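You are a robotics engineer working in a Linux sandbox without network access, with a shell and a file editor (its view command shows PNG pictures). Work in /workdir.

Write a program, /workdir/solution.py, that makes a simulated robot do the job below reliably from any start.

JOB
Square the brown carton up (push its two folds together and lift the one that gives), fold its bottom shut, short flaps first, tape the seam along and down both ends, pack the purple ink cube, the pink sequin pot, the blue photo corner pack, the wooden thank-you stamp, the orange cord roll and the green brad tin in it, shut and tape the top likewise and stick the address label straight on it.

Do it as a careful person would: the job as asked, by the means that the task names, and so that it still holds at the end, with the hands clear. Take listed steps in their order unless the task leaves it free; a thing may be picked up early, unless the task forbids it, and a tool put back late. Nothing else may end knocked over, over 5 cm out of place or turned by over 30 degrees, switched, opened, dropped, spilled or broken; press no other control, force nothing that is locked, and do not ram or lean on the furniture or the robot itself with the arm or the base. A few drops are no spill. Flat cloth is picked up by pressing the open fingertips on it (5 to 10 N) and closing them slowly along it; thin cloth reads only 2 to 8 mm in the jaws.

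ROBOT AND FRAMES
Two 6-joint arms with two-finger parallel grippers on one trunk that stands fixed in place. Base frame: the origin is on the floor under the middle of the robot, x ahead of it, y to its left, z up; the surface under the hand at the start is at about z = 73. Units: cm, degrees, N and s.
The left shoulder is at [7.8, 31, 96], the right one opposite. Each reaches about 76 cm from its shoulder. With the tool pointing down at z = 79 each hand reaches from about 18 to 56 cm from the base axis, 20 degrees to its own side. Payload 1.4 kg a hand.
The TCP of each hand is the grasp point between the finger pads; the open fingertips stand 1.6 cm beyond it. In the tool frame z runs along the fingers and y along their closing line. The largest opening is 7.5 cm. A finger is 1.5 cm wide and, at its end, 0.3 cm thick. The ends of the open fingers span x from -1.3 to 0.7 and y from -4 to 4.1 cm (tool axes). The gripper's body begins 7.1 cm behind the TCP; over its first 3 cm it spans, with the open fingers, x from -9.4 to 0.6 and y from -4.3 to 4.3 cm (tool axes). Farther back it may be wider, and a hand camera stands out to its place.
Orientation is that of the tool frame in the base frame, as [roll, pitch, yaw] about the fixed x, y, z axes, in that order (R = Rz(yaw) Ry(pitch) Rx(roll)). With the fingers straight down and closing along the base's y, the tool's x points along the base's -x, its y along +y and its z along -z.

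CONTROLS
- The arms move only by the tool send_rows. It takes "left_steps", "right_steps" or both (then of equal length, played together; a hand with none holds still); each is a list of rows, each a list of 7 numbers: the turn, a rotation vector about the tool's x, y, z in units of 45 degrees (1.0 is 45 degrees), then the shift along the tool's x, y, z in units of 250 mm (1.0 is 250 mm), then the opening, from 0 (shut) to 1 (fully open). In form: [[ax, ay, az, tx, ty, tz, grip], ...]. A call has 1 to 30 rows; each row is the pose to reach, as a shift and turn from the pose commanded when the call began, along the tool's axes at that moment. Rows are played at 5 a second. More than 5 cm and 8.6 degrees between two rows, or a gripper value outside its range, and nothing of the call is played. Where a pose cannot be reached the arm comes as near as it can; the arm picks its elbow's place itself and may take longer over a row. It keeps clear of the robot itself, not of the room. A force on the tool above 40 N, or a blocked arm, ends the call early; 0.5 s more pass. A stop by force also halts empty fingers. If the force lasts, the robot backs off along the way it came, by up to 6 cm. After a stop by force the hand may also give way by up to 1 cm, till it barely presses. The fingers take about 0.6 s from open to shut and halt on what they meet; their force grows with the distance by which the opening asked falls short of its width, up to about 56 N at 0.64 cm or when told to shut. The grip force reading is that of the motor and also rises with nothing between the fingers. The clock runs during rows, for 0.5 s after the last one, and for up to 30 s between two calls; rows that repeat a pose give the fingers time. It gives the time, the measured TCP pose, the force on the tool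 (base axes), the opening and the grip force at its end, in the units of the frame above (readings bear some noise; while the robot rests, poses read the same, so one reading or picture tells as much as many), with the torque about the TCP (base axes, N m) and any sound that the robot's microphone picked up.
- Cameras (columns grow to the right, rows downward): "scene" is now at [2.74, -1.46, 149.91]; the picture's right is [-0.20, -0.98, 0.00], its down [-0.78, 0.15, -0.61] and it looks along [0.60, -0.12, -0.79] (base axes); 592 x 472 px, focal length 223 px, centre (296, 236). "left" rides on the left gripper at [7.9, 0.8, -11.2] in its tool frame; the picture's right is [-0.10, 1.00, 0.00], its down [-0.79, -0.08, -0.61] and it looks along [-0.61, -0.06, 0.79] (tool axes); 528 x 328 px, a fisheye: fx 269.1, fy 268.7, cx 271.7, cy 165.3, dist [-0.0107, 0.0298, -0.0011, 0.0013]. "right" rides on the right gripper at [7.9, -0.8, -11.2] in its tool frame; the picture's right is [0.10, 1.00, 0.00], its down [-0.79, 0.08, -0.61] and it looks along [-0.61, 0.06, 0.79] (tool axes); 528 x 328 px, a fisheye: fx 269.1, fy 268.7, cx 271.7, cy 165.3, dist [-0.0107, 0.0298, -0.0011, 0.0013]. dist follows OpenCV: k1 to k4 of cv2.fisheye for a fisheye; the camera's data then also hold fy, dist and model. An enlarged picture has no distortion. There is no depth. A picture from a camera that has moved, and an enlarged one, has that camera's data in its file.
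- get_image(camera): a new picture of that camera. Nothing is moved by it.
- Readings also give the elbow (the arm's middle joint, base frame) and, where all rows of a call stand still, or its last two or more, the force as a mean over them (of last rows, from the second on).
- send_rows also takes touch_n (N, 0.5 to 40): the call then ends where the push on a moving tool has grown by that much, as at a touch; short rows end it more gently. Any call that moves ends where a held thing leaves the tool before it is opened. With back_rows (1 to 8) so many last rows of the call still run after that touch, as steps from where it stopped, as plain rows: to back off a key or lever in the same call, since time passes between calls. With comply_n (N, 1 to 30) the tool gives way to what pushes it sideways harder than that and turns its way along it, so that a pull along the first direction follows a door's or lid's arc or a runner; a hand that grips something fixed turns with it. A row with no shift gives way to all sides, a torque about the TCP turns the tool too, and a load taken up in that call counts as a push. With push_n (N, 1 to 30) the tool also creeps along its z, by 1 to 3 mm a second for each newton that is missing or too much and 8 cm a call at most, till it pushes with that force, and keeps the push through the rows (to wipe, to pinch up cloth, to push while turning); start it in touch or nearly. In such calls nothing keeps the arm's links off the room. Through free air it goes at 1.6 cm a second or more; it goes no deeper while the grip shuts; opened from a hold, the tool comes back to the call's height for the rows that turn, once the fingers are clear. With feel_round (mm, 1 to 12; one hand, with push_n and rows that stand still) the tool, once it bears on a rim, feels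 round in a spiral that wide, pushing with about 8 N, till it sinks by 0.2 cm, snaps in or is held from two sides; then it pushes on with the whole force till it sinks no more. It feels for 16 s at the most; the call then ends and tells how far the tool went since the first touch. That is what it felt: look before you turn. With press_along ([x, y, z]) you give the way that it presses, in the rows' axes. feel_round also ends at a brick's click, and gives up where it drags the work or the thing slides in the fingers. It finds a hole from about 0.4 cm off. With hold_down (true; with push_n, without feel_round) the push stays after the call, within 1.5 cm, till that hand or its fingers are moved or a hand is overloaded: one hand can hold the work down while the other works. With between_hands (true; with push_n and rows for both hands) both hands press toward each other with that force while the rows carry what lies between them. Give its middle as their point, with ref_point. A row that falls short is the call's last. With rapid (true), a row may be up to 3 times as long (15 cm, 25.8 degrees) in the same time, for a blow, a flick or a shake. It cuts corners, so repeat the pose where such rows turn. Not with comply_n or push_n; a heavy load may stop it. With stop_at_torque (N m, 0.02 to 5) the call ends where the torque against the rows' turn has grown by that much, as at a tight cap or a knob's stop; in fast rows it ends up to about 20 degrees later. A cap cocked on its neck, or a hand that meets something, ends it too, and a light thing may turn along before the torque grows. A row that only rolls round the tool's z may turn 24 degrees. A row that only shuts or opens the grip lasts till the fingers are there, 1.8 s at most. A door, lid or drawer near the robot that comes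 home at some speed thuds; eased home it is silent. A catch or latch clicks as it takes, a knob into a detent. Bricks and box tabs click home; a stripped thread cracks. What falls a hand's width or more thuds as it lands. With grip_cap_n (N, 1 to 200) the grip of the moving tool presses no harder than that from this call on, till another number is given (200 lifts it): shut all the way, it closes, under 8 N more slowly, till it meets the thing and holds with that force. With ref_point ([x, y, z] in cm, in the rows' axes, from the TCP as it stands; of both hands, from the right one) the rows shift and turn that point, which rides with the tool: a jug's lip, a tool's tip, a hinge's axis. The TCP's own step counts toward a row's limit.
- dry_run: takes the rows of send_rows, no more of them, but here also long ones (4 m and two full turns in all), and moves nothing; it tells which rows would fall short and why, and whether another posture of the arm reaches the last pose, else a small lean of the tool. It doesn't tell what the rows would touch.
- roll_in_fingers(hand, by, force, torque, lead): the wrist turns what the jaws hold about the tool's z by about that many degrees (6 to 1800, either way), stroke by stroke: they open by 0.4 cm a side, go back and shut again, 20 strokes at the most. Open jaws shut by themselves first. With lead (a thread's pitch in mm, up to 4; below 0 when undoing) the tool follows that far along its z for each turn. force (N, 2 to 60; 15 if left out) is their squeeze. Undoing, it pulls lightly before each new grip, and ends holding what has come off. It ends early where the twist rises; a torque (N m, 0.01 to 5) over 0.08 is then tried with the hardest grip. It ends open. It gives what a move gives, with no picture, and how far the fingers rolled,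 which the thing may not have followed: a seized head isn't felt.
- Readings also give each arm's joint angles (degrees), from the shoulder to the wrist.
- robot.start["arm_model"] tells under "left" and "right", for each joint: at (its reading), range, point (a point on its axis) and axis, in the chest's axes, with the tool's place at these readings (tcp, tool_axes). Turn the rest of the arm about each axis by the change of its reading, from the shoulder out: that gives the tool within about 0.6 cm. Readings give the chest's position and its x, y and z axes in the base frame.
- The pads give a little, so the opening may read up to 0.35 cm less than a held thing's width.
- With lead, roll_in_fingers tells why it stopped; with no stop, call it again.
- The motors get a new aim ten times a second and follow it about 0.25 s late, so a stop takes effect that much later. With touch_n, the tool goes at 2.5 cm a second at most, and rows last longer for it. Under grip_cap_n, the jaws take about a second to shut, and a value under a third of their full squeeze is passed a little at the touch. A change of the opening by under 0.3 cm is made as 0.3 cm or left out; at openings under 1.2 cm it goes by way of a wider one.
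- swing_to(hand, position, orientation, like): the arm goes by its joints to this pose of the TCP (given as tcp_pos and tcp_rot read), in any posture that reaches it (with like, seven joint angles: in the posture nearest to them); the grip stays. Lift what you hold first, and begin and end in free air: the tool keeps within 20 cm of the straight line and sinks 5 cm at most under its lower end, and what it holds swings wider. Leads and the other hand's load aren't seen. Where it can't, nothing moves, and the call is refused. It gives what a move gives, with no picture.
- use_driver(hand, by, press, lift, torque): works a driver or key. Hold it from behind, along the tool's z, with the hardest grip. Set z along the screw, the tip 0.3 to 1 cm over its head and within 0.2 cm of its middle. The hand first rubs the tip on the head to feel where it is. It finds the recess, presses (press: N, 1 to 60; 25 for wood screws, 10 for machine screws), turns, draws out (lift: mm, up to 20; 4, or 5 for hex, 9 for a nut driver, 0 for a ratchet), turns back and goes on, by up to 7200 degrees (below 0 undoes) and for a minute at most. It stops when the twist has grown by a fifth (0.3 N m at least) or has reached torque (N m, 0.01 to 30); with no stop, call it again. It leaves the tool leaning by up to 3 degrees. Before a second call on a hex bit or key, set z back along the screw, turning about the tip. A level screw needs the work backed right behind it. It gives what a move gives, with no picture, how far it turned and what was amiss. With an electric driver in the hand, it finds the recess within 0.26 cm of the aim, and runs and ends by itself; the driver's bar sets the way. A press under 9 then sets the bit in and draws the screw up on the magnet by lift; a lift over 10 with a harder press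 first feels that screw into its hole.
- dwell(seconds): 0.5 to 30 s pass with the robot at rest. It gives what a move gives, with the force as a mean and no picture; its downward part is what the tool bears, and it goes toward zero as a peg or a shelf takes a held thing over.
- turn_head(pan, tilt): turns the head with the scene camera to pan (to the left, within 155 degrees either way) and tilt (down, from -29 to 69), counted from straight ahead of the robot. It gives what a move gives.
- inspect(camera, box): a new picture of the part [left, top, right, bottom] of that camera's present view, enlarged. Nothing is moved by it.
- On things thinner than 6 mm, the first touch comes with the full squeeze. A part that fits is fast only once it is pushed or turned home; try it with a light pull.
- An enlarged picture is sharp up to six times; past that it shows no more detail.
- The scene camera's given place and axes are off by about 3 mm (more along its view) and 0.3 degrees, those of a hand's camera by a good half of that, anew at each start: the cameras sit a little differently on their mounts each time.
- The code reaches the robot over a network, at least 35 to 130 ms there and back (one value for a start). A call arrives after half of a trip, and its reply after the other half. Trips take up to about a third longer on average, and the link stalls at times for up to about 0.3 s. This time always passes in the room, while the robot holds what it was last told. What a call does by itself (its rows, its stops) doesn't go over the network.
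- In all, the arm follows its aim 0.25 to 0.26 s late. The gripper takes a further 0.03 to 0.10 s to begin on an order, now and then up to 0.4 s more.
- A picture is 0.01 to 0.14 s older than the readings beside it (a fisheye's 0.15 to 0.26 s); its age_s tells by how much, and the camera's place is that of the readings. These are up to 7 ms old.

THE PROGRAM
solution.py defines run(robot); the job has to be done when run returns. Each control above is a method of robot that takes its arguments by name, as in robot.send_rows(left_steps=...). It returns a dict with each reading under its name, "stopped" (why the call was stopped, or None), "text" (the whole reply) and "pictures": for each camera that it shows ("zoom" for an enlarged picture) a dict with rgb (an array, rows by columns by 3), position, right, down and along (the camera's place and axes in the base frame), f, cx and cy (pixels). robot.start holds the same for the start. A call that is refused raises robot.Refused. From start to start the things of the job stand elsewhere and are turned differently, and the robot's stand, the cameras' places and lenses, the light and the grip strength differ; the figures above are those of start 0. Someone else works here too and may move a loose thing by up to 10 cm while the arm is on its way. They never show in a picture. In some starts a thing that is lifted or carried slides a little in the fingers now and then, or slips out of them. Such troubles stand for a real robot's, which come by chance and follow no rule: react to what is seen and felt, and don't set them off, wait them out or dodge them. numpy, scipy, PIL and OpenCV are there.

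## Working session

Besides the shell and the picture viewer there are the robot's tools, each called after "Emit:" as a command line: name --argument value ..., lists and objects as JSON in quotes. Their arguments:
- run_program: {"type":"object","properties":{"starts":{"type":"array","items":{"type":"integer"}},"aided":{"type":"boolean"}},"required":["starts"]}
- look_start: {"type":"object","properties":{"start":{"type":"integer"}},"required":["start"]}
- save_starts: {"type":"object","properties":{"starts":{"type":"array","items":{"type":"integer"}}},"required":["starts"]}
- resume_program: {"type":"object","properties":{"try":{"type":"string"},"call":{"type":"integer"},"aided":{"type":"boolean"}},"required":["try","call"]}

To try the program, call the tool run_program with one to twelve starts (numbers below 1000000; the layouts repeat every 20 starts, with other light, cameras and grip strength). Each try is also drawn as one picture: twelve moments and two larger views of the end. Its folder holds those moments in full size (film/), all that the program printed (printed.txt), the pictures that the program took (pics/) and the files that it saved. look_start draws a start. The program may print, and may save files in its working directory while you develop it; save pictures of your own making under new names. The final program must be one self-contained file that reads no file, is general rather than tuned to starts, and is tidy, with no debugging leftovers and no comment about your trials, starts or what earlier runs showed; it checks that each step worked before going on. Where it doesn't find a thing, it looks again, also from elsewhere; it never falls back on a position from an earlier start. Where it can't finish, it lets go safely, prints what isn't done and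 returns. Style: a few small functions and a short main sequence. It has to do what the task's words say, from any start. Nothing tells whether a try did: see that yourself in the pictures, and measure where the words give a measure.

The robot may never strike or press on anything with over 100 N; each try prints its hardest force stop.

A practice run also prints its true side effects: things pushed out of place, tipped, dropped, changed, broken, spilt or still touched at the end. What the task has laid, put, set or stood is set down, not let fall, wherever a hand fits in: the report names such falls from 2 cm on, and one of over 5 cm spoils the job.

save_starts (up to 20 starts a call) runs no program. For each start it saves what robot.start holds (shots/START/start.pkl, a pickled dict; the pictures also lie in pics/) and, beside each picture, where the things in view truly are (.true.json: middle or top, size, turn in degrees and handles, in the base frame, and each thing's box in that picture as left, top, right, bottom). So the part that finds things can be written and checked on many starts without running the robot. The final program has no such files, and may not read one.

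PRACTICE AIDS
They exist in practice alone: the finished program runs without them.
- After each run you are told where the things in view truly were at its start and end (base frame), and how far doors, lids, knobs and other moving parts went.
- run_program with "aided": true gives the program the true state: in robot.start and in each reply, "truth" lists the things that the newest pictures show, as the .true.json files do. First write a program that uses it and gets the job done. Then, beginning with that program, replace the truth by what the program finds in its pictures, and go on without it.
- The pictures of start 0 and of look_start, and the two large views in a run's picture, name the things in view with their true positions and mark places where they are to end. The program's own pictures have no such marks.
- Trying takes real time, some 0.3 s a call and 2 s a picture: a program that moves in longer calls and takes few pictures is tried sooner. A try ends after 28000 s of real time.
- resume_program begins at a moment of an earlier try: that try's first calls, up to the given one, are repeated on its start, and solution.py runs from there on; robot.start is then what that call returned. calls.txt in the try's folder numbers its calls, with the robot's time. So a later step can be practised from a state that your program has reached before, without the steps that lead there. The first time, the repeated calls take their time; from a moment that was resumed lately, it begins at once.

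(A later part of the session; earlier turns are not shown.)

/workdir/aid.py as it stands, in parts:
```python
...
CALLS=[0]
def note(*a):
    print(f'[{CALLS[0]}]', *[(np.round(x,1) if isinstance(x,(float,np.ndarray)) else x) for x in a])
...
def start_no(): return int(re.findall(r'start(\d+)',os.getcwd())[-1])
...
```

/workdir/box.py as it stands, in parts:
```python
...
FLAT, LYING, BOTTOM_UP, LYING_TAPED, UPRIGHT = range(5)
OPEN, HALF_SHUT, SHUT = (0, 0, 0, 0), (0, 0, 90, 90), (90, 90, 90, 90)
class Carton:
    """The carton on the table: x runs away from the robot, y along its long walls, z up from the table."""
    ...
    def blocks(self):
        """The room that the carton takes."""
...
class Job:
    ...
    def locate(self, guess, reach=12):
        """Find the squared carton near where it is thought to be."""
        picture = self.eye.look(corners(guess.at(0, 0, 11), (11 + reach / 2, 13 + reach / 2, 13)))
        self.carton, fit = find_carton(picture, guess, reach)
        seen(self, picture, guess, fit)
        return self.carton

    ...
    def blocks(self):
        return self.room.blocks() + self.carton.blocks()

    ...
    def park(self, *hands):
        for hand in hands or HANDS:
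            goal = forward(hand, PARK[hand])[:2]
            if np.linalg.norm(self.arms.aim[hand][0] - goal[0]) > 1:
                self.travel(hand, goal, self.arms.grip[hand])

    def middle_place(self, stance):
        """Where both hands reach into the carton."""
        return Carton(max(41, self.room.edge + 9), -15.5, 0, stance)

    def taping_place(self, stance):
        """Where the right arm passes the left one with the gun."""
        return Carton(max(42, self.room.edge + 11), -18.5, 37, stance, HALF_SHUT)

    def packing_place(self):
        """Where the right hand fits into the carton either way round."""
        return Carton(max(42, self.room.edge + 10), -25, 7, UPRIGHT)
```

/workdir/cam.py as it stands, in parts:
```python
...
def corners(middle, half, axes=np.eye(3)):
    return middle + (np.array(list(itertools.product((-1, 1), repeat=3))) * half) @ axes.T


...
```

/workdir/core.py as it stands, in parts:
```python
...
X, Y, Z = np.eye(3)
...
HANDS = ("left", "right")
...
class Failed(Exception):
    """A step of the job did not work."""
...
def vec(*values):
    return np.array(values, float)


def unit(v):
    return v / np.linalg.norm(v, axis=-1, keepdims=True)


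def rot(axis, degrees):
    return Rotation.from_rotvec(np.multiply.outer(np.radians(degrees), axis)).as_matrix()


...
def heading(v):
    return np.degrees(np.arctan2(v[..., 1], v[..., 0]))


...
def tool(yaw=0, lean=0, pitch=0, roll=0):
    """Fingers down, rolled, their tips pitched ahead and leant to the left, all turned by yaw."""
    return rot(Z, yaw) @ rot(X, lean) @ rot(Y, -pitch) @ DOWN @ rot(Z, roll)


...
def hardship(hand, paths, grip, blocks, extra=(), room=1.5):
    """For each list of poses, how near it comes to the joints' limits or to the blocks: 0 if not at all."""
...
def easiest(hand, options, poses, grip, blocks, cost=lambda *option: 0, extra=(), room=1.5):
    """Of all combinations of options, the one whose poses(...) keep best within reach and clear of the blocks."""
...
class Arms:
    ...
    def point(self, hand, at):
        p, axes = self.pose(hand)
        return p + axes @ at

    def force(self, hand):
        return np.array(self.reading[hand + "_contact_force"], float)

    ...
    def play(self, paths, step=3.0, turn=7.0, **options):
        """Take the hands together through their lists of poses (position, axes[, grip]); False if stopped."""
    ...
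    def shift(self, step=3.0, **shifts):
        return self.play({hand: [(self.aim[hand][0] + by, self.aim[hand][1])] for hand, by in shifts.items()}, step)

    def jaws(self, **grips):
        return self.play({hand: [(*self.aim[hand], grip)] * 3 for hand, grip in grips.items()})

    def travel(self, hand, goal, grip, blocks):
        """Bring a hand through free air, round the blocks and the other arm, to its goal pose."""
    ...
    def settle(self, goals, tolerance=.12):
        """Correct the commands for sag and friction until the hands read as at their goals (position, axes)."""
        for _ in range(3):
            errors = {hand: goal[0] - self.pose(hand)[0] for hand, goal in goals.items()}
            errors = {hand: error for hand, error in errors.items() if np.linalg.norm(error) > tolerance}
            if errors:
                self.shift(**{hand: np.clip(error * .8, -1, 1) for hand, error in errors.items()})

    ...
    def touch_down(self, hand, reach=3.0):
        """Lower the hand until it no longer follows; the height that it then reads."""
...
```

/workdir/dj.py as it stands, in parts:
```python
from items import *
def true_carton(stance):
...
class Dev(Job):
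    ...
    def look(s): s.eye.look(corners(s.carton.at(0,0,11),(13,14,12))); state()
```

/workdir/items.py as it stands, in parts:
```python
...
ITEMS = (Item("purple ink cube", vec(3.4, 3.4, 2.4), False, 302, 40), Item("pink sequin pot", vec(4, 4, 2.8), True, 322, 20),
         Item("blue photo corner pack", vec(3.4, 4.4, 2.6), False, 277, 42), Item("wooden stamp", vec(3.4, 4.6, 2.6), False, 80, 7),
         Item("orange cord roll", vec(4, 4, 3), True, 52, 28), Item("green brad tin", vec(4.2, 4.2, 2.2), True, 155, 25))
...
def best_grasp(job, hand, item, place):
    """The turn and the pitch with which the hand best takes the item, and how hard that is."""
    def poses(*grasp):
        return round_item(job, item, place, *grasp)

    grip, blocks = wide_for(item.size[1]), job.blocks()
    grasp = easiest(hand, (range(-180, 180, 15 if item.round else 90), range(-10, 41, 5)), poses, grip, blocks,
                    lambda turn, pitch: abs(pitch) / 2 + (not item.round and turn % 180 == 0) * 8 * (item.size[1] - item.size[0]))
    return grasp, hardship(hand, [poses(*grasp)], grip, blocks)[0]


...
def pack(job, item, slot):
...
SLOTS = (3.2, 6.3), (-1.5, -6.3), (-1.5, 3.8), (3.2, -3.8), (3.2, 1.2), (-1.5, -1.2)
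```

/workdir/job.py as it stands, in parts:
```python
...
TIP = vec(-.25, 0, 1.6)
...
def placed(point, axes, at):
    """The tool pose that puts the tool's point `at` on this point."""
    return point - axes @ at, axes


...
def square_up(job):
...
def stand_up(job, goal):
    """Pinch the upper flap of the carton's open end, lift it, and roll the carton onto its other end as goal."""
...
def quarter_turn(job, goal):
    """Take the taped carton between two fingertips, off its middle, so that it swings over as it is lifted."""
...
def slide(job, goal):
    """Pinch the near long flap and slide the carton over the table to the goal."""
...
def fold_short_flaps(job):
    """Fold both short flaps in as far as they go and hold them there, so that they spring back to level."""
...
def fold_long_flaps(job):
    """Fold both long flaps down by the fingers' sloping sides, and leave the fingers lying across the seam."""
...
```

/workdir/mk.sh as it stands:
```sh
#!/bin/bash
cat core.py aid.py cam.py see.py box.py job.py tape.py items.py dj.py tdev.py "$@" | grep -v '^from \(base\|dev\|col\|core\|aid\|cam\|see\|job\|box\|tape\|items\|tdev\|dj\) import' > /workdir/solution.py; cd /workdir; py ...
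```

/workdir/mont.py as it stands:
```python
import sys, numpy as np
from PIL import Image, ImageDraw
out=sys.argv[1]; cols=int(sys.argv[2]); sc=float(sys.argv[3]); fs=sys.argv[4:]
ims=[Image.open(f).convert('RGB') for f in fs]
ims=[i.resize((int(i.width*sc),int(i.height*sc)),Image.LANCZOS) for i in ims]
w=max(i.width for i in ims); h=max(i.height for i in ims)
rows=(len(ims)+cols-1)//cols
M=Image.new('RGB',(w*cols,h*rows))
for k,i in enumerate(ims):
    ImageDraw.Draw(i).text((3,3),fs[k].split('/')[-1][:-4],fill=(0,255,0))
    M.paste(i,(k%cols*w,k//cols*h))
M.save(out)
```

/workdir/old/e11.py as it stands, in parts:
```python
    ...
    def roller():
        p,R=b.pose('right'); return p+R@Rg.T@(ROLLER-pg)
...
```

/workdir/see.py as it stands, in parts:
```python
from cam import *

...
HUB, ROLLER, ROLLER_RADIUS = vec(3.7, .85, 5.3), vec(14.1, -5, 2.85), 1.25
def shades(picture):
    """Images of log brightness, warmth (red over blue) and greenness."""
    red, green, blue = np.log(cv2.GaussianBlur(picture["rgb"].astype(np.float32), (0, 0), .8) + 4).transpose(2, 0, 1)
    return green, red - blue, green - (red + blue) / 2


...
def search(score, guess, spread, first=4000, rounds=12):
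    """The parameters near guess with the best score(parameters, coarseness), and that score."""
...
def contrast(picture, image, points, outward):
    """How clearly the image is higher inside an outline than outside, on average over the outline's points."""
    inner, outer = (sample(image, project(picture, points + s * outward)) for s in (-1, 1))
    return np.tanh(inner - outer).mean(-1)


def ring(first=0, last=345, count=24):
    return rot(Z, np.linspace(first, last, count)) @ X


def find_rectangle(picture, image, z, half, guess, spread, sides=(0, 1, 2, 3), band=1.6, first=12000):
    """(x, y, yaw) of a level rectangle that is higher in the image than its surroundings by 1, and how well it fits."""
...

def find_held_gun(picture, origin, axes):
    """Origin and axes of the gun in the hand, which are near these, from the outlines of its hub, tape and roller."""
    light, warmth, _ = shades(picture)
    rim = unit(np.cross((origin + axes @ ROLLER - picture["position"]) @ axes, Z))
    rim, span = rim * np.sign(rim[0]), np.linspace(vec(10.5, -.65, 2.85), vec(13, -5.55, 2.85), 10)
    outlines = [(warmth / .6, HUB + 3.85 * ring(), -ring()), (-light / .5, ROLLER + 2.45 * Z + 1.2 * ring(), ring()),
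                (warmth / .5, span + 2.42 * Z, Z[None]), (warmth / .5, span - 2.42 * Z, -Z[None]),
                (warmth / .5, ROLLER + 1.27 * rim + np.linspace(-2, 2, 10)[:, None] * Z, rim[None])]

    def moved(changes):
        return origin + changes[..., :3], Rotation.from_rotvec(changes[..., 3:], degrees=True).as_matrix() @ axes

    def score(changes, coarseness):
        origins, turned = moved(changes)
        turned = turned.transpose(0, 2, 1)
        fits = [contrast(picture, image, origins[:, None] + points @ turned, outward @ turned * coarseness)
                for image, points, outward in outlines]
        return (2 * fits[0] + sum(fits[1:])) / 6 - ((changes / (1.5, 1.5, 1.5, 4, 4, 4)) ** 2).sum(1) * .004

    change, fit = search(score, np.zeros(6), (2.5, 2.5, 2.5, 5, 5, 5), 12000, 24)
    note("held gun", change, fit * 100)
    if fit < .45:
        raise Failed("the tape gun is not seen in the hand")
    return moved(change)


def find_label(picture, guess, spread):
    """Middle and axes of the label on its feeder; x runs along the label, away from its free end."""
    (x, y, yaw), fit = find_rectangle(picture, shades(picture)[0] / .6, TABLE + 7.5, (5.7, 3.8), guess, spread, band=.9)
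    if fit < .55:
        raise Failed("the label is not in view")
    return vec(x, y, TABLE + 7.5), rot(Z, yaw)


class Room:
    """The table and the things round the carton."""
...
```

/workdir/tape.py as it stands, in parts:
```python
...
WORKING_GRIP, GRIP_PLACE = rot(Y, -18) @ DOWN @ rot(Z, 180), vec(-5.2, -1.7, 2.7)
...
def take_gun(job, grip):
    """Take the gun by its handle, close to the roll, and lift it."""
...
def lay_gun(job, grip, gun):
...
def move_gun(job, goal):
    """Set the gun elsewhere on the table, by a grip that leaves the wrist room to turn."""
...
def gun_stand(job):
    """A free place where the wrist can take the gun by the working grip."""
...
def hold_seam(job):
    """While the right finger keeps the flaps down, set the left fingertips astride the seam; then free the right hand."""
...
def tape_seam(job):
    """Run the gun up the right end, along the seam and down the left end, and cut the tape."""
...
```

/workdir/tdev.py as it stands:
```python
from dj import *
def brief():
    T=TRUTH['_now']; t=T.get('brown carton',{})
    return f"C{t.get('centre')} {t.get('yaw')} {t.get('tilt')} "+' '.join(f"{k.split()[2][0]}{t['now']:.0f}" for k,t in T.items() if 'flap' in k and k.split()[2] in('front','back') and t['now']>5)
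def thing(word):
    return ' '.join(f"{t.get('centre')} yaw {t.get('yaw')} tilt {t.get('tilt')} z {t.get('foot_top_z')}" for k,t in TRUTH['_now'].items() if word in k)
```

View /tmp/m.png

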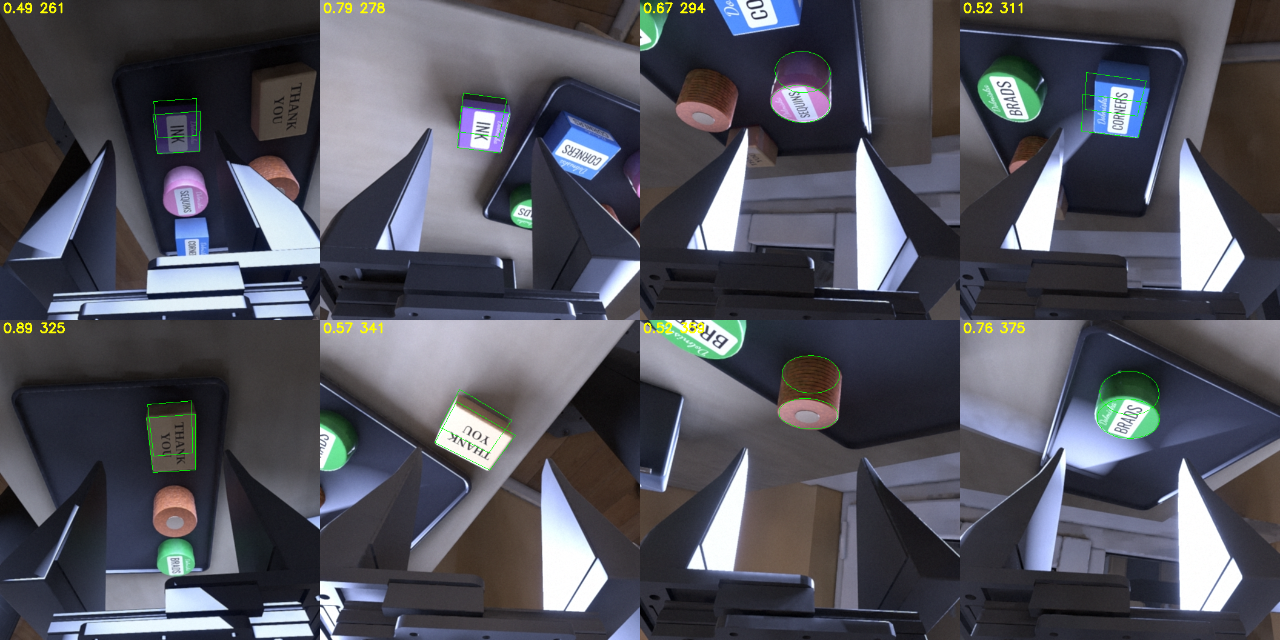

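```bash
cd /workdir && ls old runs/075_*/ && grep -ln "label" old/*.py t*.py && sed -n '/^def run/,$p' runs/075_*/solution.py 2>/dev/null | head -90; cut -c1-220 runs/075_*/printed.txt | tail -40
```

```text
old:
base.py
box.py
col.py
core.py
dev.py
dj.py
e1.py
e10.py
e11.py
e12.py
e13.py
e14.py
e15.py
e2.py
e3.py
e4.py
e5.py
e6.py
e7.py
e8.py
e9.py
fit.py
g.py
g2.py
g3.py
g4.py
g5.py
g6.py
g7.py
h1.py
h2.py
h3.py
job.py
kin.py
lib0.py
s1.py
see.py
t2.py
tape.py
top.py
v1.py

runs/075_start1/:
aims.pkl
calls.txt
film
film.png
pics
printed.txt
solution.py
old/col.py
old/e2.py
old/g6.py
old/s1.py
old/see.py
old/v1.py
def run(robot):
    job=Dev(robot,'074_start1',22); arms=job.arms; c=job.carton
    def pic(q): job.eye.look(corners(q,(7,9,4))); note(thing('address'),brief(),arms.force('left'),arms.force('right'),*extra(arms.reading))
    spot=c.at(0,5,1.1)
    R=tool(c.yaw,35,0)
    g=placed(c.at(0,1,1.1+3),R,TIP)
    job.travel('right',g,0); arms.settle({'right':g}); arms.shift(right=-1.5*Z); arms.touch_down('right'); arms.shift(right=-.6*Z); pic(spot-3*Y)
    arms.jaws(left=.15)
    for d in (.7,.7,.7,.7,1.5):
        arms.shift(1,left=c.axes@vec(0,d,.5*d)); pic(spot-3*Y)
    arms.shift(left=6*Z); 
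    arms.shift(right=3*Z); pic(spot-3*Y)
    for y in (3,5.3):
        arms.play({'right':[placed(c.at(0,y,1.1+2),R,TIP)]}); arms.shift(right=-1*Z); arms.touch_down('right'); arms.shift(right=3*Z); pic(spot-3*Y)
[22] TIGHT way right -0.3 23
[31] [41.9, -11.2, 75.0] yaw 163.0 tilt 2 z [74.0, 75.9] C[41.8, -12.9, 73.2] -107.0 0  [-2.   0.7  2.1] [-0.6 -5.4 11.6]
[34] [41.9, -11.0, 74.5] yaw 163.0 tilt 2 z [74.0, 75.0] C[41.8, -12.8, 73.2] -107.0 0  [ 1.4 -1.  -0.1] [-1.3 -2.4  9.2]
[36] [42.0, -10.9, 74.4] yaw 163.0 tilt 2 z [74.0, 74.9] C[41.8, -12.8, 73.2] -107.0 0  [ 1.7 -1.1 -2. ] [-2.3 -2.7  8.3] the left wrist leant on something, up to 5 N
[38] [42.0, -10.9, 74.4] yaw 163.0 tilt 2 z [74.0, 74.8] C[41.8, -12.8, 73.2] -107.0 0  [ 0.3 -1.5 -0.9] [-0.4 -3.3  9.3] the left wrist leant on something, up to 6 N
[40] [42.0, -10.9, 74.2] yaw 163.0 tilt 2 z [74.0, 74.3] C[41.8, -12.8, 73.2] -107.0 0  [-2.8 -2.4  0.5] [-0.6 -3.2  9.3]
[42] [42.0, -10.9, 74.2] yaw 163.0 tilt 2 z [74.0, 74.3] C[41.8, -12.8, 73.2] -107.0 0  [-1.2 -1.4  0.5] [-1.3 -3.5  9.4]
[45] [42.0, -10.9, 74.1] yaw 163.0 tilt 2 z [73.9, 74.3] C[41.8, -12.8, 73.2] -107.0 0  [ 0.7 -0.1 -0.7] [-0.1 -1.  -0.4]
[52] [42.0, -10.9, 74.1] yaw 163.0 tilt 2 z [73.9, 74.3] C[41.8, -12.8, 73.2] -107.0 0  [-0.2 -0.5 -0.2] [ 2.8 -0.3 -0.9]
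[59] [42.0, -10.9, 74.1] yaw 163.0 tilt 2 z [73.9, 74.3] C[41.8, -12.8, 73.2] -107.0 0  [ 1.3 -0.7  0.4] [ 0.8  0.2 -1.8]
```

```bash
cd /workdir && sed -n '/^def run/,$p' runs/074_*/solution.py | head -60; cut -c1-220 runs/074_*/printed.txt | tail -30; python3 - <<'E'
import json,glob
d=json.load(open(glob.glob('/workdir/shots/1/*scene*.true.json')[0])) if glob.glob('/workdir/shots/1/*scene*.true.json') else json.load(open(glob.glob('/workdir/shots/1/pics/*scene*.true.json')[0]))
for t in (d if isinstance(d,list) else d.get('things',d)):
    if 'label' in t['name'] or 'goal' in t['name'] or 'feeder' in t['name']: print(t)
print([t['name'] for t in d])
E
```

```text
def run(robot):
    job=Dev(robot); arms=job.arms; c=job.carton
    t=TRUTH['address label']; mid=np.array(t['centre']); yaw=t['yaw']+90; L=rot(Z,yaw)
    def poses(el,roll):
        R=tool(yaw,0,90-el,roll)
        return [placed(mid+L@vec(x,0,0),R,TIP) for x in (-9,-4.2)]
    path=poses(*easiest('left',((10,15,20,25),(-90,)),poses,.3,job.blocks(),lambda el,roll: el))
    job.travel('left',path[0],.3); arms.settle({'left':path[0]})
    def pic(q): job.eye.look(corners(q,(9,9,6))); note(thing('address'),arms.opening('left'),arms.force('left'),*extra(arms.reading))
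    arms.shift(1,left=path[1][0]-path[0][0])
    arms.jaws(left=0)
    arms.shift(1,left=L@vec(-6,0,8))
    R=tool(c.yaw-90,0,62,-90)
    spot=c.at(0,5,1.1)
    job.travel('left',placed(spot+10*Z,R,TIP),0); arms.settle({'left':placed(spot+10*Z,R,TIP)})
    pic(spot-3*Y+5*Z)
    for d in (4,2,2,1.5):
        arms.shift(1,left=-d*Z); pic(spot-3*Y)
    arms.jaws(left=.15); pic(spot-3*Y)
    for d in (1,2,3):
        arms.shift(1,left=c.axes@vec(0,d,.1*d)); pic(spot-3*Y)
[5] easiest left (15, -90) margin 9.0 gap 1.8
[5] TIGHT way left -0.2 23
[14] [42.2, -10.2, 81.0] yaw 164.0 tilt 43 z [77.2, 84.7] 0.0 [-1.9  0.4 -0.9]
[16] [42.0, -10.4, 77.7] yaw 164.0 tilt 39 z [74.2, 81.2] 0.0 [-1.3  0.   1.9]
[18] [41.9, -11.0, 76.7] yaw 164.0 tilt 25 z [74.2, 79.1] 0.0 [-2.4  0.5  0.7]
[20] [41.8, -11.1, 75.6] yaw 164.0 tilt 12 z [74.1, 77.1] 0.0 [-0.9  0.5  1.2]
[22] [41.9, -11.2, 75.0] yaw 163.0 tilt 2 z [74.0, 76.0] 0.0 [-2.   2.1  3.2]
[24] [41.9, -11.0, 74.6] yaw 163.0 tilt 2 z [74.0, 75.2] 1.1 [ 2.9 -1.4  0.9]
[26] [41.9, -11.0, 74.5] yaw 163.0 tilt 2 z [74.0, 75.1] 1.1 [-2.2  0.7  0.3] the left wrist leant on something, up to 7 N
[28] [41.9, -10.4, 74.7] yaw 164.0 tilt 2 z [74.0, 75.4] 1.1 [-9.7 -7.1  5.5] the left wrist leant on something, up to 10 N
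[30] [42.5, -7.8, 75.4] yaw 163.0 tilt 2 z [74.0, 76.8] 1.1 [-11.1 -11.1   6.5]
{'name': 'address label', 'centre': [55.6, 11.2, 80.5], 'size': [7.6, 11.4, 0.0], 'yaw': -80.0, 'tilt': 0, 'foot_top_z': [80.4, 80.6], 'box': [270, 196, 293, 224]}Traceback (most recent call last):
  File "<stdin>", line 5, in <module>
TypeError: string indices must be integers, not 'str'
```

```bash
cd /workdir && cat off.py offplan.py; ls pics | head -30
```

```text
"""offline reach check: python3 off.py [layouts]"""
import inspect,sys,builtins,pickle,re
src=open('solution.py').read(); G={}; exec(src,G); globals().update(G)
LOG=[]
def note(*a):
    if not isinstance(a[0],str): return
    if a[0]=='easiest':
        if a[4]<6 or a[6]<1 or V: LOG.append(f'{STAGE[0]}: easiest {a[1][0]} {tuple(map(float,a[2]))} m{a[4]:.0f} g{a[6]:.1f}')
    elif a[0]=='TIGHT way' and a[3] not in (0,23): LOG.append(f'{STAGE[0]}: tight {a[1]} {a[2]:.1f} @{a[3]}')
STAGE=['']; WORST={}
class FakeArms(Arms):
    def __init__(s):
        s.aim={h:forward(h,PARK[h])[:2] for h in HANDS}; s.grip=dict.fromkeys(HANDS,1.); s.load=dict.fromkeys(HANDS,()); s.reading={'text':''}; s.f=0
    def call(s,name,**k): return {'stopped':None,'text':''}
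    def pose(s,h): return s.aim[h]
    def opening(s,h): return 2.2
    def heard(s,x): return True
    def force(s,h):
        import inspect
        f=inspect.stack()[1]
        if f.function=='press_top': return Z*f.frame.f_locals['push']*1.4
        if f.function=='push' or f.function=='<listcomp>': return Y*SIDE[h]*12
        return np.zeros(3)
    def touch_down(s,h,reach=3): s.shift(**{h:-1.1*Z}); return s.aim[h][0][2]
def check_rows(rows):
    B={}
    for h in HANDS:
        r=rows.get(h,[(*A.aim[h],A.grip[h])]); q,m=inverse(h,np.array([x[0] for x in r]),np.array([x[1] for x in r]))
        if h in rows:
            k=(STAGE[0],h[0]+' margin'); i=m.argmin()
            if m[i]<WORST.get(k,(3,))[0]: WORST[k]=(m[i],r[i][0].round(),q[i].round())
        B[h]=balls(h,q,r[-1][2],A.load[h])
        if h in rows:
            g=clearance(*balls(h,q,r[-1][2]),J.room.blocks()); k=(STAGE[0],h[0]+' room'); i=g.argmin()
            if g[i]<WORST.get(k,(.5,))[0]: WORST[k]=(g[i],r[i][0].round(),int(np.argmin([clearance(*balls(h,q[i],r[-1][2]),[b]) for b in J.room.blocks()])))
    d=(np.linalg.norm(B['left'][0][:,:,None]-B['right'][0][:,None],axis=-1)-B['left'][1][:,None]-B['right'][1]).min(); k=(STAGE[0],'arms')
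    if d<WORST.get(k,(4.5,))[0]: WORST[k]=(d,inspect.stack()[2].function,inspect.stack()[3].function,A.aim['left'][0].round(),A.aim['right'][0].round())
for k in ('state','show','brief','wall_angle'): G[k]=lambda *a,**k:''
G['extra']=lambda r:[]; G['note']=note; G['check_rows']=check_rows; G['TRUTH']['brown carton inside']={'top':[0,0,0]}
_go=Contact.go
def go(s,goal,force=np.zeros(3),*a,**k):
    e=_go(s,goal,force,*a,**k); s.sag*=0; s.misread*=0; c=J.carton; r=(goal[0]+goal[1]@s.at-c.at(0,0,c.top))@c.axes
    return c.axes@vec(0,2*(r[2]>1 and r[1]<-11),-1*(r[1]>12.3))
Contact.go=go
class Fake(Job):
    def locate(s,g): s.carton=Carton(*g.foot[:2],g.yaw,g.stance,g.shut); return s.carton
    def look(s): pass
    def locate_gun(s): return s.room.gun
    def locate_roller(s): return in_hand(ROLLER),WORKING_GRIP
exec(open('offplan.py').read())
V='-v' in sys.argv
for i in [int(a) for a in sys.argv[1:] if a.isdigit()] or range(20):
    d=pickle.load(open(f'rooms/r{i}.pkl','rb')); J=Fake(); J.arms=A=FakeArms(); J.room=Room.__new__(Room); J.room.__dict__.update(d['room']); J.truth=d['truth']
    x,y,yaw=J.room.flat[0]; J.carton=Carton(*(vec(x,y,0)+rot(Z,yaw)@vec(0,7.5,0))[:2],yaw,FLAT)
    LOG.clear(); WORST.clear()
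    for name,f in plan(J):
        STAGE[0]=name
        try: f()
        except Failed as e: LOG.append(f'{name}: FAILED {e}')
    print('== layout',i,'edge',J.room.edge)
    for l in LOG: print('  ',l)
    for k,v in WORST.items(): print('  ',*k,round(v[0],1),*v[1:])
def plan(j):
    def popped(job,carton,floor,level):
        start,axes=job.arms.aim['right']; start=start+.5*Z; along=carton.axes@Y
        return lambda angle,by:(start+carton.axes@(fold(angle)-fold(2))+(by+1.5)*along,axes)
    G['pop_open']=popped
    def seal(n):
        yield n+'short',lambda: fold_short_flaps(j)
        yield n+'slide',lambda: slide(j,j.taping_place(j.carton.stance))
        yield n+'long',lambda: fold_long_flaps(j)
        yield n+'hold',lambda: hold_seam(j)
        stand=j.room.gun
        yield n+'gun',lambda: take_gun(j,WORKING_GRIP)
        yield n+'tape',lambda: tape_seam(j)
        def reset():
            j.arms.aim={h:forward(h,PARK[h])[:2] for h in HANDS}; lay_gun(j,WORKING_GRIP,stand)
        yield n+'lay',reset
    yield 'square',lambda: square_up(j)
    yield 'stand',lambda: stand_up(j,j.middle_place(BOTTOM_UP))
    yield 'movegun',lambda: move_gun(j,gun_stand(j))
    yield from seal('1')
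    yield 'turn',lambda: quarter_turn(j,Carton(j.carton.foot[0]+2,j.carton.foot[1]-1,10,LYING_TAPED))
    yield 'stand2',lambda: stand_up(j,j.middle_place(UPRIGHT))
    yield from seal('2')
all0.png
all1.png
m.png
m2.png
```

```bash
cd /workdir && ls shots/1 shots/1/pics start0 start0/pics; python3 - <<'E'
import json,glob
f=glob.glob('/workdir/shots/1/**/*scene*.true.json',recursive=True)[0]
d=json.load(open(f)); print(type(d), d.keys() if isinstance(d,dict) else '')
for k,v in d.items():
    if k!='things': print(k,v)
for t in d['things']: print({k:v for k,v in t.items() if k!='box'})
E
```

```text
shots/1:
pics
start.pkl

shots/1/pics:
000_left.json
000_left.png
000_left.true.json
000_right.json
000_right.png
000_right.true.json
000_scene.json
000_scene.png
000_scene.true.json

start0:
pics

start0/pics:
000_left.json
000_left.png
000_right.json
000_right.png
000_scene.json
000_scene.png
<class 'dict'> dict_keys(['time_s', 'things'])
time_s 0.0
{'name': 'brown carton', 'centre': [41.7, -12.7, 73.2], 'size': [22.0, 10.1, 0.4], 'yaw': -106.0, 'tilt': 0, 'foot_top_z': [73.0, 73.3]}
{'name': 'purple ink cube', 'centre': [35.2, 30.9, 74.6], 'size': [3.4, 3.4, 2.4], 'yaw': -102.0, 'tilt': 0, 'foot_top_z': [73.4, 75.8]}
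{'name': 'brown carton inside', 'top': [37.4, -11.5, 80.8], 'size': [20.8, 13.8], 'yaw': -106.0}
{'name': 'pink sequin pot', 'centre': [34.1, 23.4, 74.8], 'size': [4.0, 4.0, 2.8], 'yaw': -97.0, 'tilt': 0, 'foot_top_z': [73.4, 76.2]}
{'name': 'blue photo corner pack', 'centre': [33.0, 15.9, 74.7], 'size': [4.4, 3.4, 2.6], 'yaw': -101.0, 'tilt': 0, 'foot_top_z': [73.4, 76.0]}
{'name': 'wooden thank-you stamp', 'centre': [42.7, 29.8, 74.7], 'size': [4.6, 3.4, 2.6], 'yaw': -96.0, 'tilt': 0, 'foot_top_z': [73.4, 76.0]}
{'name': 'orange cord roll', 'centre': [41.6, 22.3, 74.9], 'size': [4.0, 3.9, 3.0], 'yaw': -100.0, 'tilt': 0, 'foot_top_z': [73.4, 76.4]}
{'name': 'green brad tin', 'centre': [40.5, 14.8, 74.5], 'size': [4.2, 4.2, 2.2], 'yaw': -95.0, 'tilt': 0, 'foot_top_z': [73.4, 75.6]}
{'name': 'address label', 'centre': [55.6, 11.2, 80.5], 'size': [7.6, 11.4, 0.0], 'yaw': -80.0, 'tilt': 0, 'foot_top_z': [80.4, 80.6]}
{'name': 'brown carton left bottom flap', 'centre': [34.5, -7.0, 73.8], 'handles': [[31.0, -8.5, 73.9]], 'moves': 'turns', 'axis': [-0.28, -0.96, 0.03], 'pivot': [38.2, -8.0, 73.8], 'now': 0.0, 'shut_open': [90.0, 0.0]}
{'name': 'brown carton front bottom flap', 'centre': [33.2, -10.2, 73.2], 'handles': [[31.3, -6.0, 73.2]], 'moves': 'turns', 'axis': [0.28, 0.96, 0.0], 'pivot': [36.8, -11.3, 73.2], 'now': 0.0, 'shut_open': [90.0, 0.0]}
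{'name': 'brown carton left wall', 'centre': [42.7, -9.3, 73.8], 'moves': 'turns', 'axis': [-0.96, 0.28, 0.0], 'pivot': [40.6, -16.5, 73.9], 'now': 2.0, 'shut_open': [90.0, 0.0]}
{'name': 'brown carton back bottom flap', 'centre': [29.0, -24.6, 74.1], 'handles': [[25.2, -27.2, 74.1]], 'moves': 'turns', 'axis': [-0.28, -0.96, 0.0], 'pivot': [32.7, -25.7, 74.1], 'now': 0.0, 'shut_open': [90.0, 0.0]}
{'name': 'supplies tray', 'centre': [37.9, 22.8, 73.5], 'size': [23.0, 16.0, 1.0], 'yaw': -98.0, 'tilt': 0, 'foot_top_z': [73.0, 74.0]}
{'name': 'brown carton back wall', 'centre': [37.5, -27.1, 74.1], 'moves': 'turns', 'axis': [-0.96, 0.28, 0.0], 'pivot': [34.5, -37.7, 73.9], 'now': 178.0, 'shut_open': [90.0, 0.0]}
{'name': 'brown carton left top flap', 'centre': [50.8, -11.7, 73.8], 'handles': [[53.7, -12.5, 73.8]], 'moves': 'turns', 'axis': [0.28, 0.96, -0.03], 'pivot': [47.2, -10.6, 73.8], 'now': 0.0, 'shut_open': [90.0, 0.0]}
```

```bash
cd /workdir && cat > lb1.py <<'E'
from tdev import *
import core
for i in range(20):
    d=pickle.load(open(f'rooms/r{i}.pkl','rb')); room=Room.__new__(Room); room.__dict__.update(d['room']); room.packed=True
    mid,L=room.label; c=Carton(max(42,room.edge+11),-18.5,37,UPRIGHT,SHUT)
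    out=[]
    for el in (10,15,20,25,30):
        row=[]
        for tw in (-30,-15,0,15):
            path=[placed(mid+L@vec(-4,0,0),L@tool(tw,0,90-el,-90),TIP+b*Z) for b in (4.5,0)]
            hardship('left',[path],.4,room.blocks()+c.blocks())
            row.append(f"{LAST['margin'][0]:3.0f}/{LAST['gap'][0]:4.1f}")
        out.append(f'{el}: '+' '.join(row))
    print(i,mid[:2].round(),round(heading(L@X)),' | '.join(out[::2]))
E
python3 lb1.py; python3 mont.py /tmp/m.png 4 .55 $(ls runs/074_start1/pics/*zoom.png | head -8)
```

```text
Traceback (most recent call last):
  File "/workdir/lb1.py", line 4, in <module>
    d=pickle.load(open(f'rooms/r{i}.pkl','rb')); room=Room.__new__(Room); room.__dict__.update(d['room']); room.packed=True
      ^^^^^^
NameError: name 'pickle' is not defined. Did you forget to import 'pickle'?
```

View /tmp/m.png

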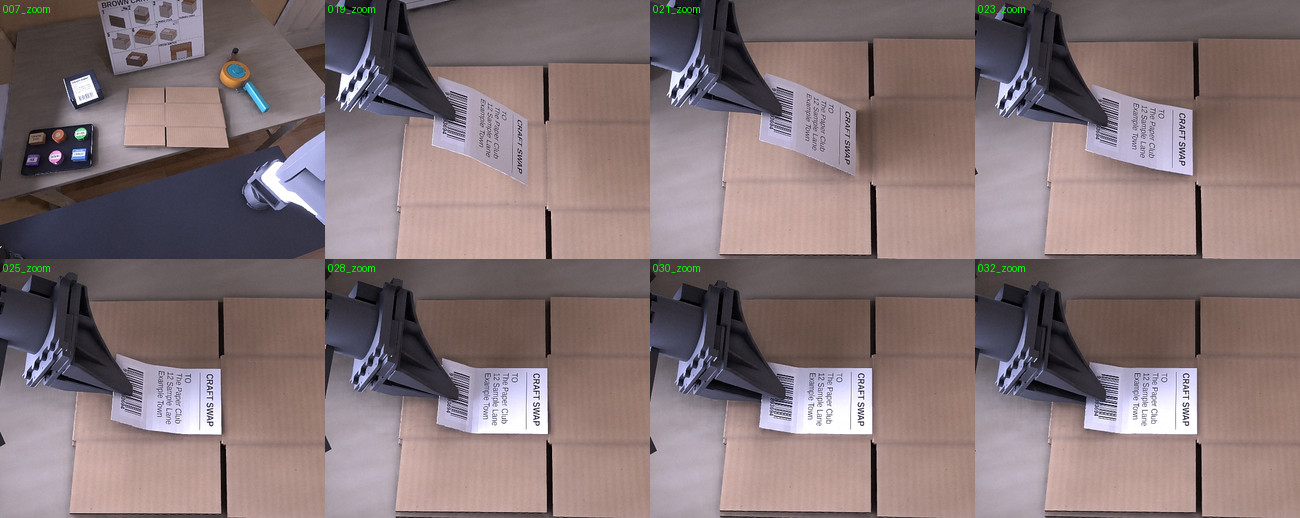

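```bash
cd /workdir && sed -i '1i import pickle' lb1.py && sed -i 's/^from cam import \*/from cam import */' see.py && head -3 cam.py && python3 - <<'E'
import subprocess
s=open('/workdir/lb1.py').read().replace('from tdev import *','from solution import *')
open('/workdir/lb1.py','w').write(s)
E
python3 lb1.py
```

```text
from core import *


0 [69.  5.] -15 10:  30/ 2.2  19/ 2.5  15/ 2.9  18/ 0.5 | 20:  41/ 2.1  33/ 2.4  26/ 2.9  18/ 2.2 | 30:  47/ 2.1  36/ 2.4  26/ 2.9  14/ 2.7
1 [55. 11.] 10 10: -16/ 2.2 -15/ 1.2  -2/ 1.2  -1/-0.1 | 20:   8/ 2.1  10/ 2.4   6/ 2.9 -16/ 1.3 | 30:  29/ 2.1  16/ 2.4  -0/ 2.9 -23/ 2.7
2 [69.  6.] -6 10:  22/ 2.2  15/ 2.5  15/ 2.9  19/-0.4 | 20:  37/ 2.1  29/ 2.4  21/ 2.9  12/ 1.9 | 30:  40/ 2.1  30/ 2.4  19/ 2.9   6/ 2.7
3 [56.  9.] -13 10:   2/ 2.2  -9/ 2.5 -13/ 2.9  -7/ 2.4 | 20:  26/ 2.1  14/ 2.4  11/ 2.9  14/ 2.7 | 30:  45/ 2.1  35/ 2.4  23/ 2.9   9/ 2.7
4 [61. 14.] -20 10:  24/ 2.2   7/ 2.5  -3/ 2.9  -6/ 2.8 | 20:  37/ 2.1  30/ 2.4  19/ 2.9  16/ 2.7 | 30:  43/ 2.1  45/ 2.4  34/ 2.9  23/ 2.7
5 [56. 12.] 10 10: -14/ 2.2 -13/ 2.1  -2/ 2.1   2/-0.3 | 20:   9/ 2.1  11/ 2.4   8/ 2.9 -14/ 1.6 | 30:  30/ 2.1  17/ 2.4   1/ 2.9 -21/ 2.7
6 [50. 13.] 0 10: -28/-0.7 -36/-3.6 -29/-4.4  -7/-3.5 | 20:  -0/ 1.1  -8/-1.3   0/-1.4  -4/ 0.4 | 30:  18/ 2.1  14/ 2.4  10/ 2.9 -10/ 2.7
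7 [58. 12.] 10 10:  -9/ 2.2  -9/ 2.5   0/ 2.9   5/-0.7 | 20:  14/ 2.1  14/ 2.4  10/ 2.9 -10/ 1.7 | 30:  31/ 2.1  18/ 2.4   4/ 2.9 -17/ 2.7
8 [62. 14.] 0 10:   3/ 2.2  -4/ 2.5  -4/ 2.9   6/ 2.8 | 20:  25/ 2.1  18/ 2.4  19/ 2.9   9/ 2.7 | 30:  40/ 2.1  30/ 2.4  18/ 2.9   3/ 2.7
9 [60.  7.] -6 10:   3/ 2.2  -3/ 2.5  -2/ 2.9   8/ 0.6 | 20:  25/ 2.1  18/ 2.4  20/ 2.9   8/ 1.5 | 30:  39/ 2.1  29/ 2.4  16/ 2.9   1/ 2.7
10 [62. 10.] 1 10:   3/ 2.2  -1/ 2.5   2/ 2.9  14/ 0.2 | 20:  25/ 2.1  20/ 2.4  17/ 2.9   4/ 2.3 | 30:  36/ 2.1  26/ 2.4  13/ 2.9  -3/ 2.7
11 [54.  7.] -1 10: -11/ 2.2 -15/ 1.9  -7/ 0.9  10/-0.6 | 20:  12/ 2.1   9/ 2.4  13/ 2.8  -4/ 0.0 | 30:  33/ 2.1  22/ 2.4   8/ 2.9 -11/ 1.8
12 [54. 13.] -3 10: -13/ 2.2 -22/ 1.1 -20/-0.3  -5/ 0.1 | 20:  12/ 2.1   3/ 2.4   6/ 1.6   5/ 2.4 | 30:  30/ 2.1  24/ 2.4  16/ 2.9  -2/ 2.7
13 [61. 14.] 0 10:   2/ 2.2  -5/ 2.5  -5/ 2.9   5/ 2.8 | 20:  25/ 2.1  17/ 2.4  18/ 2.9   9/ 2.7 | 30:  41/ 2.1  30/ 2.4  18/ 2.9   3/ 2.7
14 [55.  6.] 6 10: -12/ 2.2 -10/ 1.7   3/ 0.3  -1/-2.6 | 20:  11/ 2.1  14/ 2.4   6/ 0.6 -17/-0.4 | 30:  28/ 2.1  15/ 2.4  -1/ 2.0 -24/ 1.8
15 [65. 13.] -6 10:  15/ 2.2   5/ 2.5   2/ 2.9   7/ 2.8 | 20:  36/ 2.1  26/ 2.4  23/ 2.9  15/ 2.7 | 30:  45/ 2.1  34/ 2.4  23/ 2.9  10/ 2.7
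16 [50. 19.] 5 10: -32/-2.0 -43/-4.6 -37/-5.1 -13/-3.7 | 20:  -3/ 0.2 -14/-1.9  -6/-1.7  -3/ 0.3 | 30:  15/ 2.1  10/ 2.4  12/ 2.9  -9/ 2.7
17 [47.  9.] -8 10: -29/-1.2 -40/-4.7 -36/-6.1 -14/-5.9 | 20:  -0/ 0.7 -12/-2.0  -6/-1.8  -0/-0.7 | 30:  17/ 2.1  12/ 2.4  12/ 2.7  -7/ 2.7
18 [47. 14.] 0 10: -38/-3.6 -48/-6.4 -39/-6.9 -12/-5.5 | 20:  -9/-1.1 -19/-2.2  -7/-1.7  -8/-0.6 | 30:  12/ 2.1   7/ 2.4   9/ 2.3 -14/ 2.7
19 [70.  9.] -13 10:  30/ 2.2  19/ 2.5  14/ 2.9  17/ 2.8 | 20:  42/ 2.1  34/ 2.4  27/ 2.9  19/ 2.7 | 30:  48/ 2.1  37/ 2.4  27/ 2.9  15/ 2.7
```

```bash
cd /workdir && python3 - <<'E'
import re
s=open('see.py').read()
a=s.index('def find_held_gun'); b=s.index('def find_label')
s=s[:a]+'''def fit_pose(picture, outlines, origin, axes, spread):
    """Origin and axes, near these, at which a thing's outlines (image, points, outward) fit best, and how well."""
    def moved(changes):
        return origin + changes[..., :3], Rotation.from_rotvec(changes[..., 3:], degrees=True).as_matrix() @ axes

    def score(changes, coarseness):
        origins, turned = moved(changes)
        turned = turned.transpose(0, 2, 1)
        fits = [contrast(picture, image, origins[:, None] + points @ turned, outward @ turned * coarseness)
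                for image, points, outward in outlines]
        return np.mean(fits, 0) - ((changes / spread) ** 2).sum(1) * .009

    change, fit = search(score, np.zeros(6), spread, 12000, 24)
    note("pose", change, fit * 100)
    return *moved(change), fit


def find_held_gun(picture, origin, axes):
    """Origin and axes of the gun in the hand, which are near these, from the outlines of its hub, tape and roller."""
    light, warmth, _ = shades(picture)
    rim = unit(np.cross((origin + axes @ ROLLER - picture["position"]) @ axes, Z))
    rim, span = rim * np.sign(rim[0]), np.linspace(vec(10.5, -.65, 2.85), vec(13, -5.55, 2.85), 10)
    outlines = [(warmth / .6, HUB + 3.85 * ring(), -ring())] * 2
    outlines += [(-light / .5, ROLLER + 2.45 * Z + 1.2 * ring(), ring()),
                 (warmth / .5, span + 2.42 * Z, Z[None]), (warmth / .5, span - 2.42 * Z, -Z[None]),
                 (warmth / .5, ROLLER + 1.27 * rim + np.linspace(-2, 2, 10)[:, None] * Z, rim[None])]
    origin, axes, fit = fit_pose(picture, outlines, origin, axes, (2.5, 2.5, 2.5, 5.5, 5.5, 5.5))
    if fit < .45:
        raise Failed("the tape gun is not seen in the hand")
    return origin, axes


'''+s[b:]
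open('see.py','w').write(s)

s=open('items.py').read()
s=s.replace("range(-10, 41, 5)), poses, grip, blocks,\n                    lambda turn, pitch: abs(pitch) / 2","range(-10, 41 if hand == \"left\" else 21, 5)), poses, grip, blocks,\n                    lambda turn, pitch: abs(pitch) / 2")
open('items.py','w').write(s)
E
cat > label.py <<'E'
from items import *


# ---------------------------------------------------------------- the label

LABEL, PINCHED = vec(11.4, 7.6, 0), 1.7
LABEL_LINE = -3.2


def take_label(job):
    """Pinch the label's free end and peel it off its feeder; the axes of that end in the hand."""
    arms, (middle, along) = job.arms, job.room.label
    picture = job.eye.look(corners(middle, (18, 18, 2)))
    middle, along = job.room.label = find_label(picture, vec(*middle[:2], heading(along @ X)), (11, 11, 20))

    def poses(slope, twist):
        axes = along @ tool(twist, 0, 90 - slope, -90)
        return [placed(middle + along @ vec(PINCHED - LABEL[0] / 2 - back, 0, z), axes, TIP) for back, z in ((4, 0), (0, 0), (4, 8))]

    slope, twist = easiest("left", ((15, 20, 25, 30, 35), (0, -10, -20)), poses, .45, job.blocks(), lambda slope, twist: slope - twist)
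    before, at, lifted = poses(slope, twist)
    job.travel("left", before, .45)
    arms.settle({"left": before})
    arms.shift(1, left=at[0] - before[0])
    arms.jaws(left=0)
    note("pinched", thing("address"), arms.point("left", TIP), arms.force("left"))
    arms.shift(1, left=lifted[0] - at[0])
    note("lifted", thing("address"), arms.point("left", TIP))
    return at[1].T @ along @ rot(Z, twist) @ rot(Y, slope) @ rot(Z, -twist)


def find_held_label(job, axes):
    """The far end and the axes of the label that hangs from the left fingers with about these axes, or None."""
    pinch, steps = job.arms.point("left", TIP), np.linspace(0, 1, 12)[:, None]
    length = LABEL[0] - PINCHED
    picture = job.eye.look(corners(pinch + axes @ X * length / 2, (9, 9, 5)))
    coolness = -shades(picture)[1] / .15
    outlines = [(coolness, vec(1, s * LABEL[1] / 2, 0) + steps * (length - 1.5) * X, s * Y[None]) for s in (1, -1)]
    outlines.append((coolness, vec(length, -3.4, 0) + steps * 6.8 * Y, X[None]))
    pinch, axes, fit = fit_pose(picture, outlines, pinch, axes, (2.5, 2.5, .3, 12, 12, 12))
    note("held label", pinch + axes @ X * (length - 5.7), heading(axes @ X), heading(axes @ Y) - 90, np.degrees(np.arccos(axes[2, 2])), thing("address"))
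    return (pinch + axes @ X * length, axes) if fit > .4 else None


def lay_label(job, held):
    """Touch the top with the label's far end and lower the pinched one; whether there was a label in the hand."""
    arms, carton = job.arms, job.carton
    along, goal = carton.axes @ rot(Z, -90), carton.at(LABEL_LINE, -LABEL[0] / 2, carton.top)
    above = placed(goal + along @ vec(-7.2, 0, 9.3), along @ rot(Y, 27) @ held.T, TIP)
    job.travel("left", (above[0] + 4 * Z, above[1]), 0)
    arms.shift(1.5, left=-4 * Z)
    arms.settle({"left": above})
    seen = find_held_label(job, along @ rot(Y, 43))
    if seen:
        end, label = seen
        turn = rot(Z, carton.yaw - heading(label @ Y))
        (p, axes), pinch = arms.aim["left"], arms.point("left", TIP)
        span, hand = turn @ (pinch - end) @ along, turn @ (p - pinch)
        first = heading(vec(-span[0], span[2]))
        arc = [goal + hand + along @ rot(Y, slope - first) @ span for slope in np.linspace(first, 5, 6)]
        arms.play({"left": [(p, turn @ axes) for p in [arc[0] + 2 * Z] + arc]}, .8)
        note("laid", thing("address"), goal - 5.7 * along @ X, heading(along @ X), arms.force("left"), arms.point("left", TIP) - goal)
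    return bool(seen)


def press_label(job):
    """Hold the label down with a right fingertip while the left hand lets go; then press it on all along."""
    arms, carton = job.arms, job.carton
    above = placed(carton.at(LABEL_LINE, 0, carton.top + 3), tool(carton.yaw, 35, 0), TIP)
    job.travel("right", above, 0)
    arms.settle({"right": (above[0] - 1.5 * Z, above[1])})
    arms.touch_down("right")
    arms.shift(right=-.5 * Z)
    note("pressed", thing("address"), arms.force("right"))
    arms.jaws(left=.15)
    arms.shift(.6, left=carton.axes @ vec(0, 4.5, 2.2))
    note("let go", thing("address"), arms.force("left"))
    job.park("left")
    p, axes = arms.aim["right"]
    dabs = [(p + carton.axes @ vec(0, y, z), axes) for y in (0, 2.2, 4.4, -2.2, -4.4) for z in (3.5, 1, 0, 0, 0, 3.5)]
    arms.play({"right": dabs[4:]}, 1.5)
    job.park("right")


def stick_label(job):
    carton = job.locate(job.carton)
    for _ in range(3):
        if lay_label(job, take_label(job)):
            break
        job.arms.jaws(left=.3)
        job.park("left")
    else:
        raise Failed("the label does not come off its feeder")
    press_label(job)
    carton = job.locate(carton)
    middle = carton.at(LABEL_LINE, 0, carton.top)
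    picture = job.eye.look(corners(middle, (12, 14, 1)))
    place, fit = find_rectangle(picture, -shades(picture)[1] / .15, middle[2], LABEL[:2] / 2, vec(*middle[:2], carton.yaw - 90), (4, 4, 20))
    note("label", place, fit * 100, thing("address"))
    if fit < .4 or abs(place[2] - carton.yaw + 90) > 8:
        raise Failed("the label is not straight on the top")
E
cat > main.py <<'E'
from label import *


# ---------------------------------------------------------------- the job

def seal(job):
    """Shut the carton's upper end, short flaps first, and tape it."""
    stance = job.carton.stance
    stage("slide"); slide(job, job.middle_place(stance))
    stage("short"); fold_short_flaps(job)
    stage("slide"); slide(job, job.taping_place(stance))
    stage("long"); fold_long_flaps(job)
    stage("hold"); hold_seam(job)
    stand = job.room.gun
    stage("gun"); take_gun(job, WORKING_GRIP)
    stage("tape"); tape_seam(job)
    stage("lay"); lay_gun(job, WORKING_GRIP, stand)
    job.park()
    job.locate(job.carton)


def turn_over(job):
    carton = job.carton
    stage("turn1"); quarter_turn(job, Carton(*carton.at(0, 3, 0)[:2], carton.yaw + 5, LYING_TAPED))
    stage("turn2"); quarter_turn(job, job.packing_place())


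def pack_all(job):
    for item, slot in zip(ITEMS, SLOTS):
        stage(item.name); pack(job, item, slot)
    job.arms.play({hand: [job.arms.aim[hand]] for hand in HANDS}, grip_cap_n=200)
    job.room.packed = True
    job.locate(job.carton)


def whole(job):
    home = job.room.gun
    stage("square"); square_up(job)
    stage("stand"); stand_up(job, job.middle_place(BOTTOM_UP))
    stage("movegun"); move_gun(job, gun_stand(job))
    seal(job)
    turn_over(job)
    pack_all(job)
    seal(job)
    stage("label"); stick_label(job)
    stage("home"); move_gun(job, home)
    stage("end")
E
cat >> aid.py <<'E'
STAGE=['']
def stage(name): STAGE[0]=name; print(f'[{CALLS[0]}] ==== {name}')
E
sed -i 's/items.py dj.py/items.py label.py main.py dj.py/; s/\\|items\\|/\\|items\\|label\\|main\\|/' mk.sh; sed -i 's/^from items import \*/from main import */' dj.py; cat mk.sh
cat > t3.py <<'E'
from tdev import *
def run(robot):
    job=Dev(robot,'088',388)
    job.arms.play({hand: [job.arms.aim[hand]] for hand in HANDS}, grip_cap_n=200)
    job.room.packed = True
    job.locate(job.carton)
    home=pickle.load(open(f'/workdir/rooms/{start_no()}.pkl','rb'))['room']['gun']
    seal(job)
    stage("label"); stick_label(job)
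    stage("home"); move_gun(job, home)
E
./mk.sh t3.py; tail -5 runs/088_start1/calls.txt | cut -c1-150; sed -n 385,390p runs/088_start1/calls.txt | cut -c1-100
```

```text
#!/bin/bash
cat core.py aid.py cam.py see.py box.py job.py tape.py items.py label.py main.py dj.py tdev.py "$@" | grep -v '^from \(base\|dev\|col\|core\|aid\|cam\|see\|job\|box\|tape\|items\|label\|main\|tdev\|dj\) import' > /workdir/solution.py; cd /workdir; python3 -c "import solution"
387 814.9 s send_rows
388 816.6 s send_rows
389 816.7 s inspect
390 822.2 s send_rows
391 822.3 s get_image
385 805.6 s send_rows
386 808.2 s send_rows
387 814.9 s send_rows
388 816.6 s send_rows
389 816.7 s inspect
390 822.2 s send_rows
```

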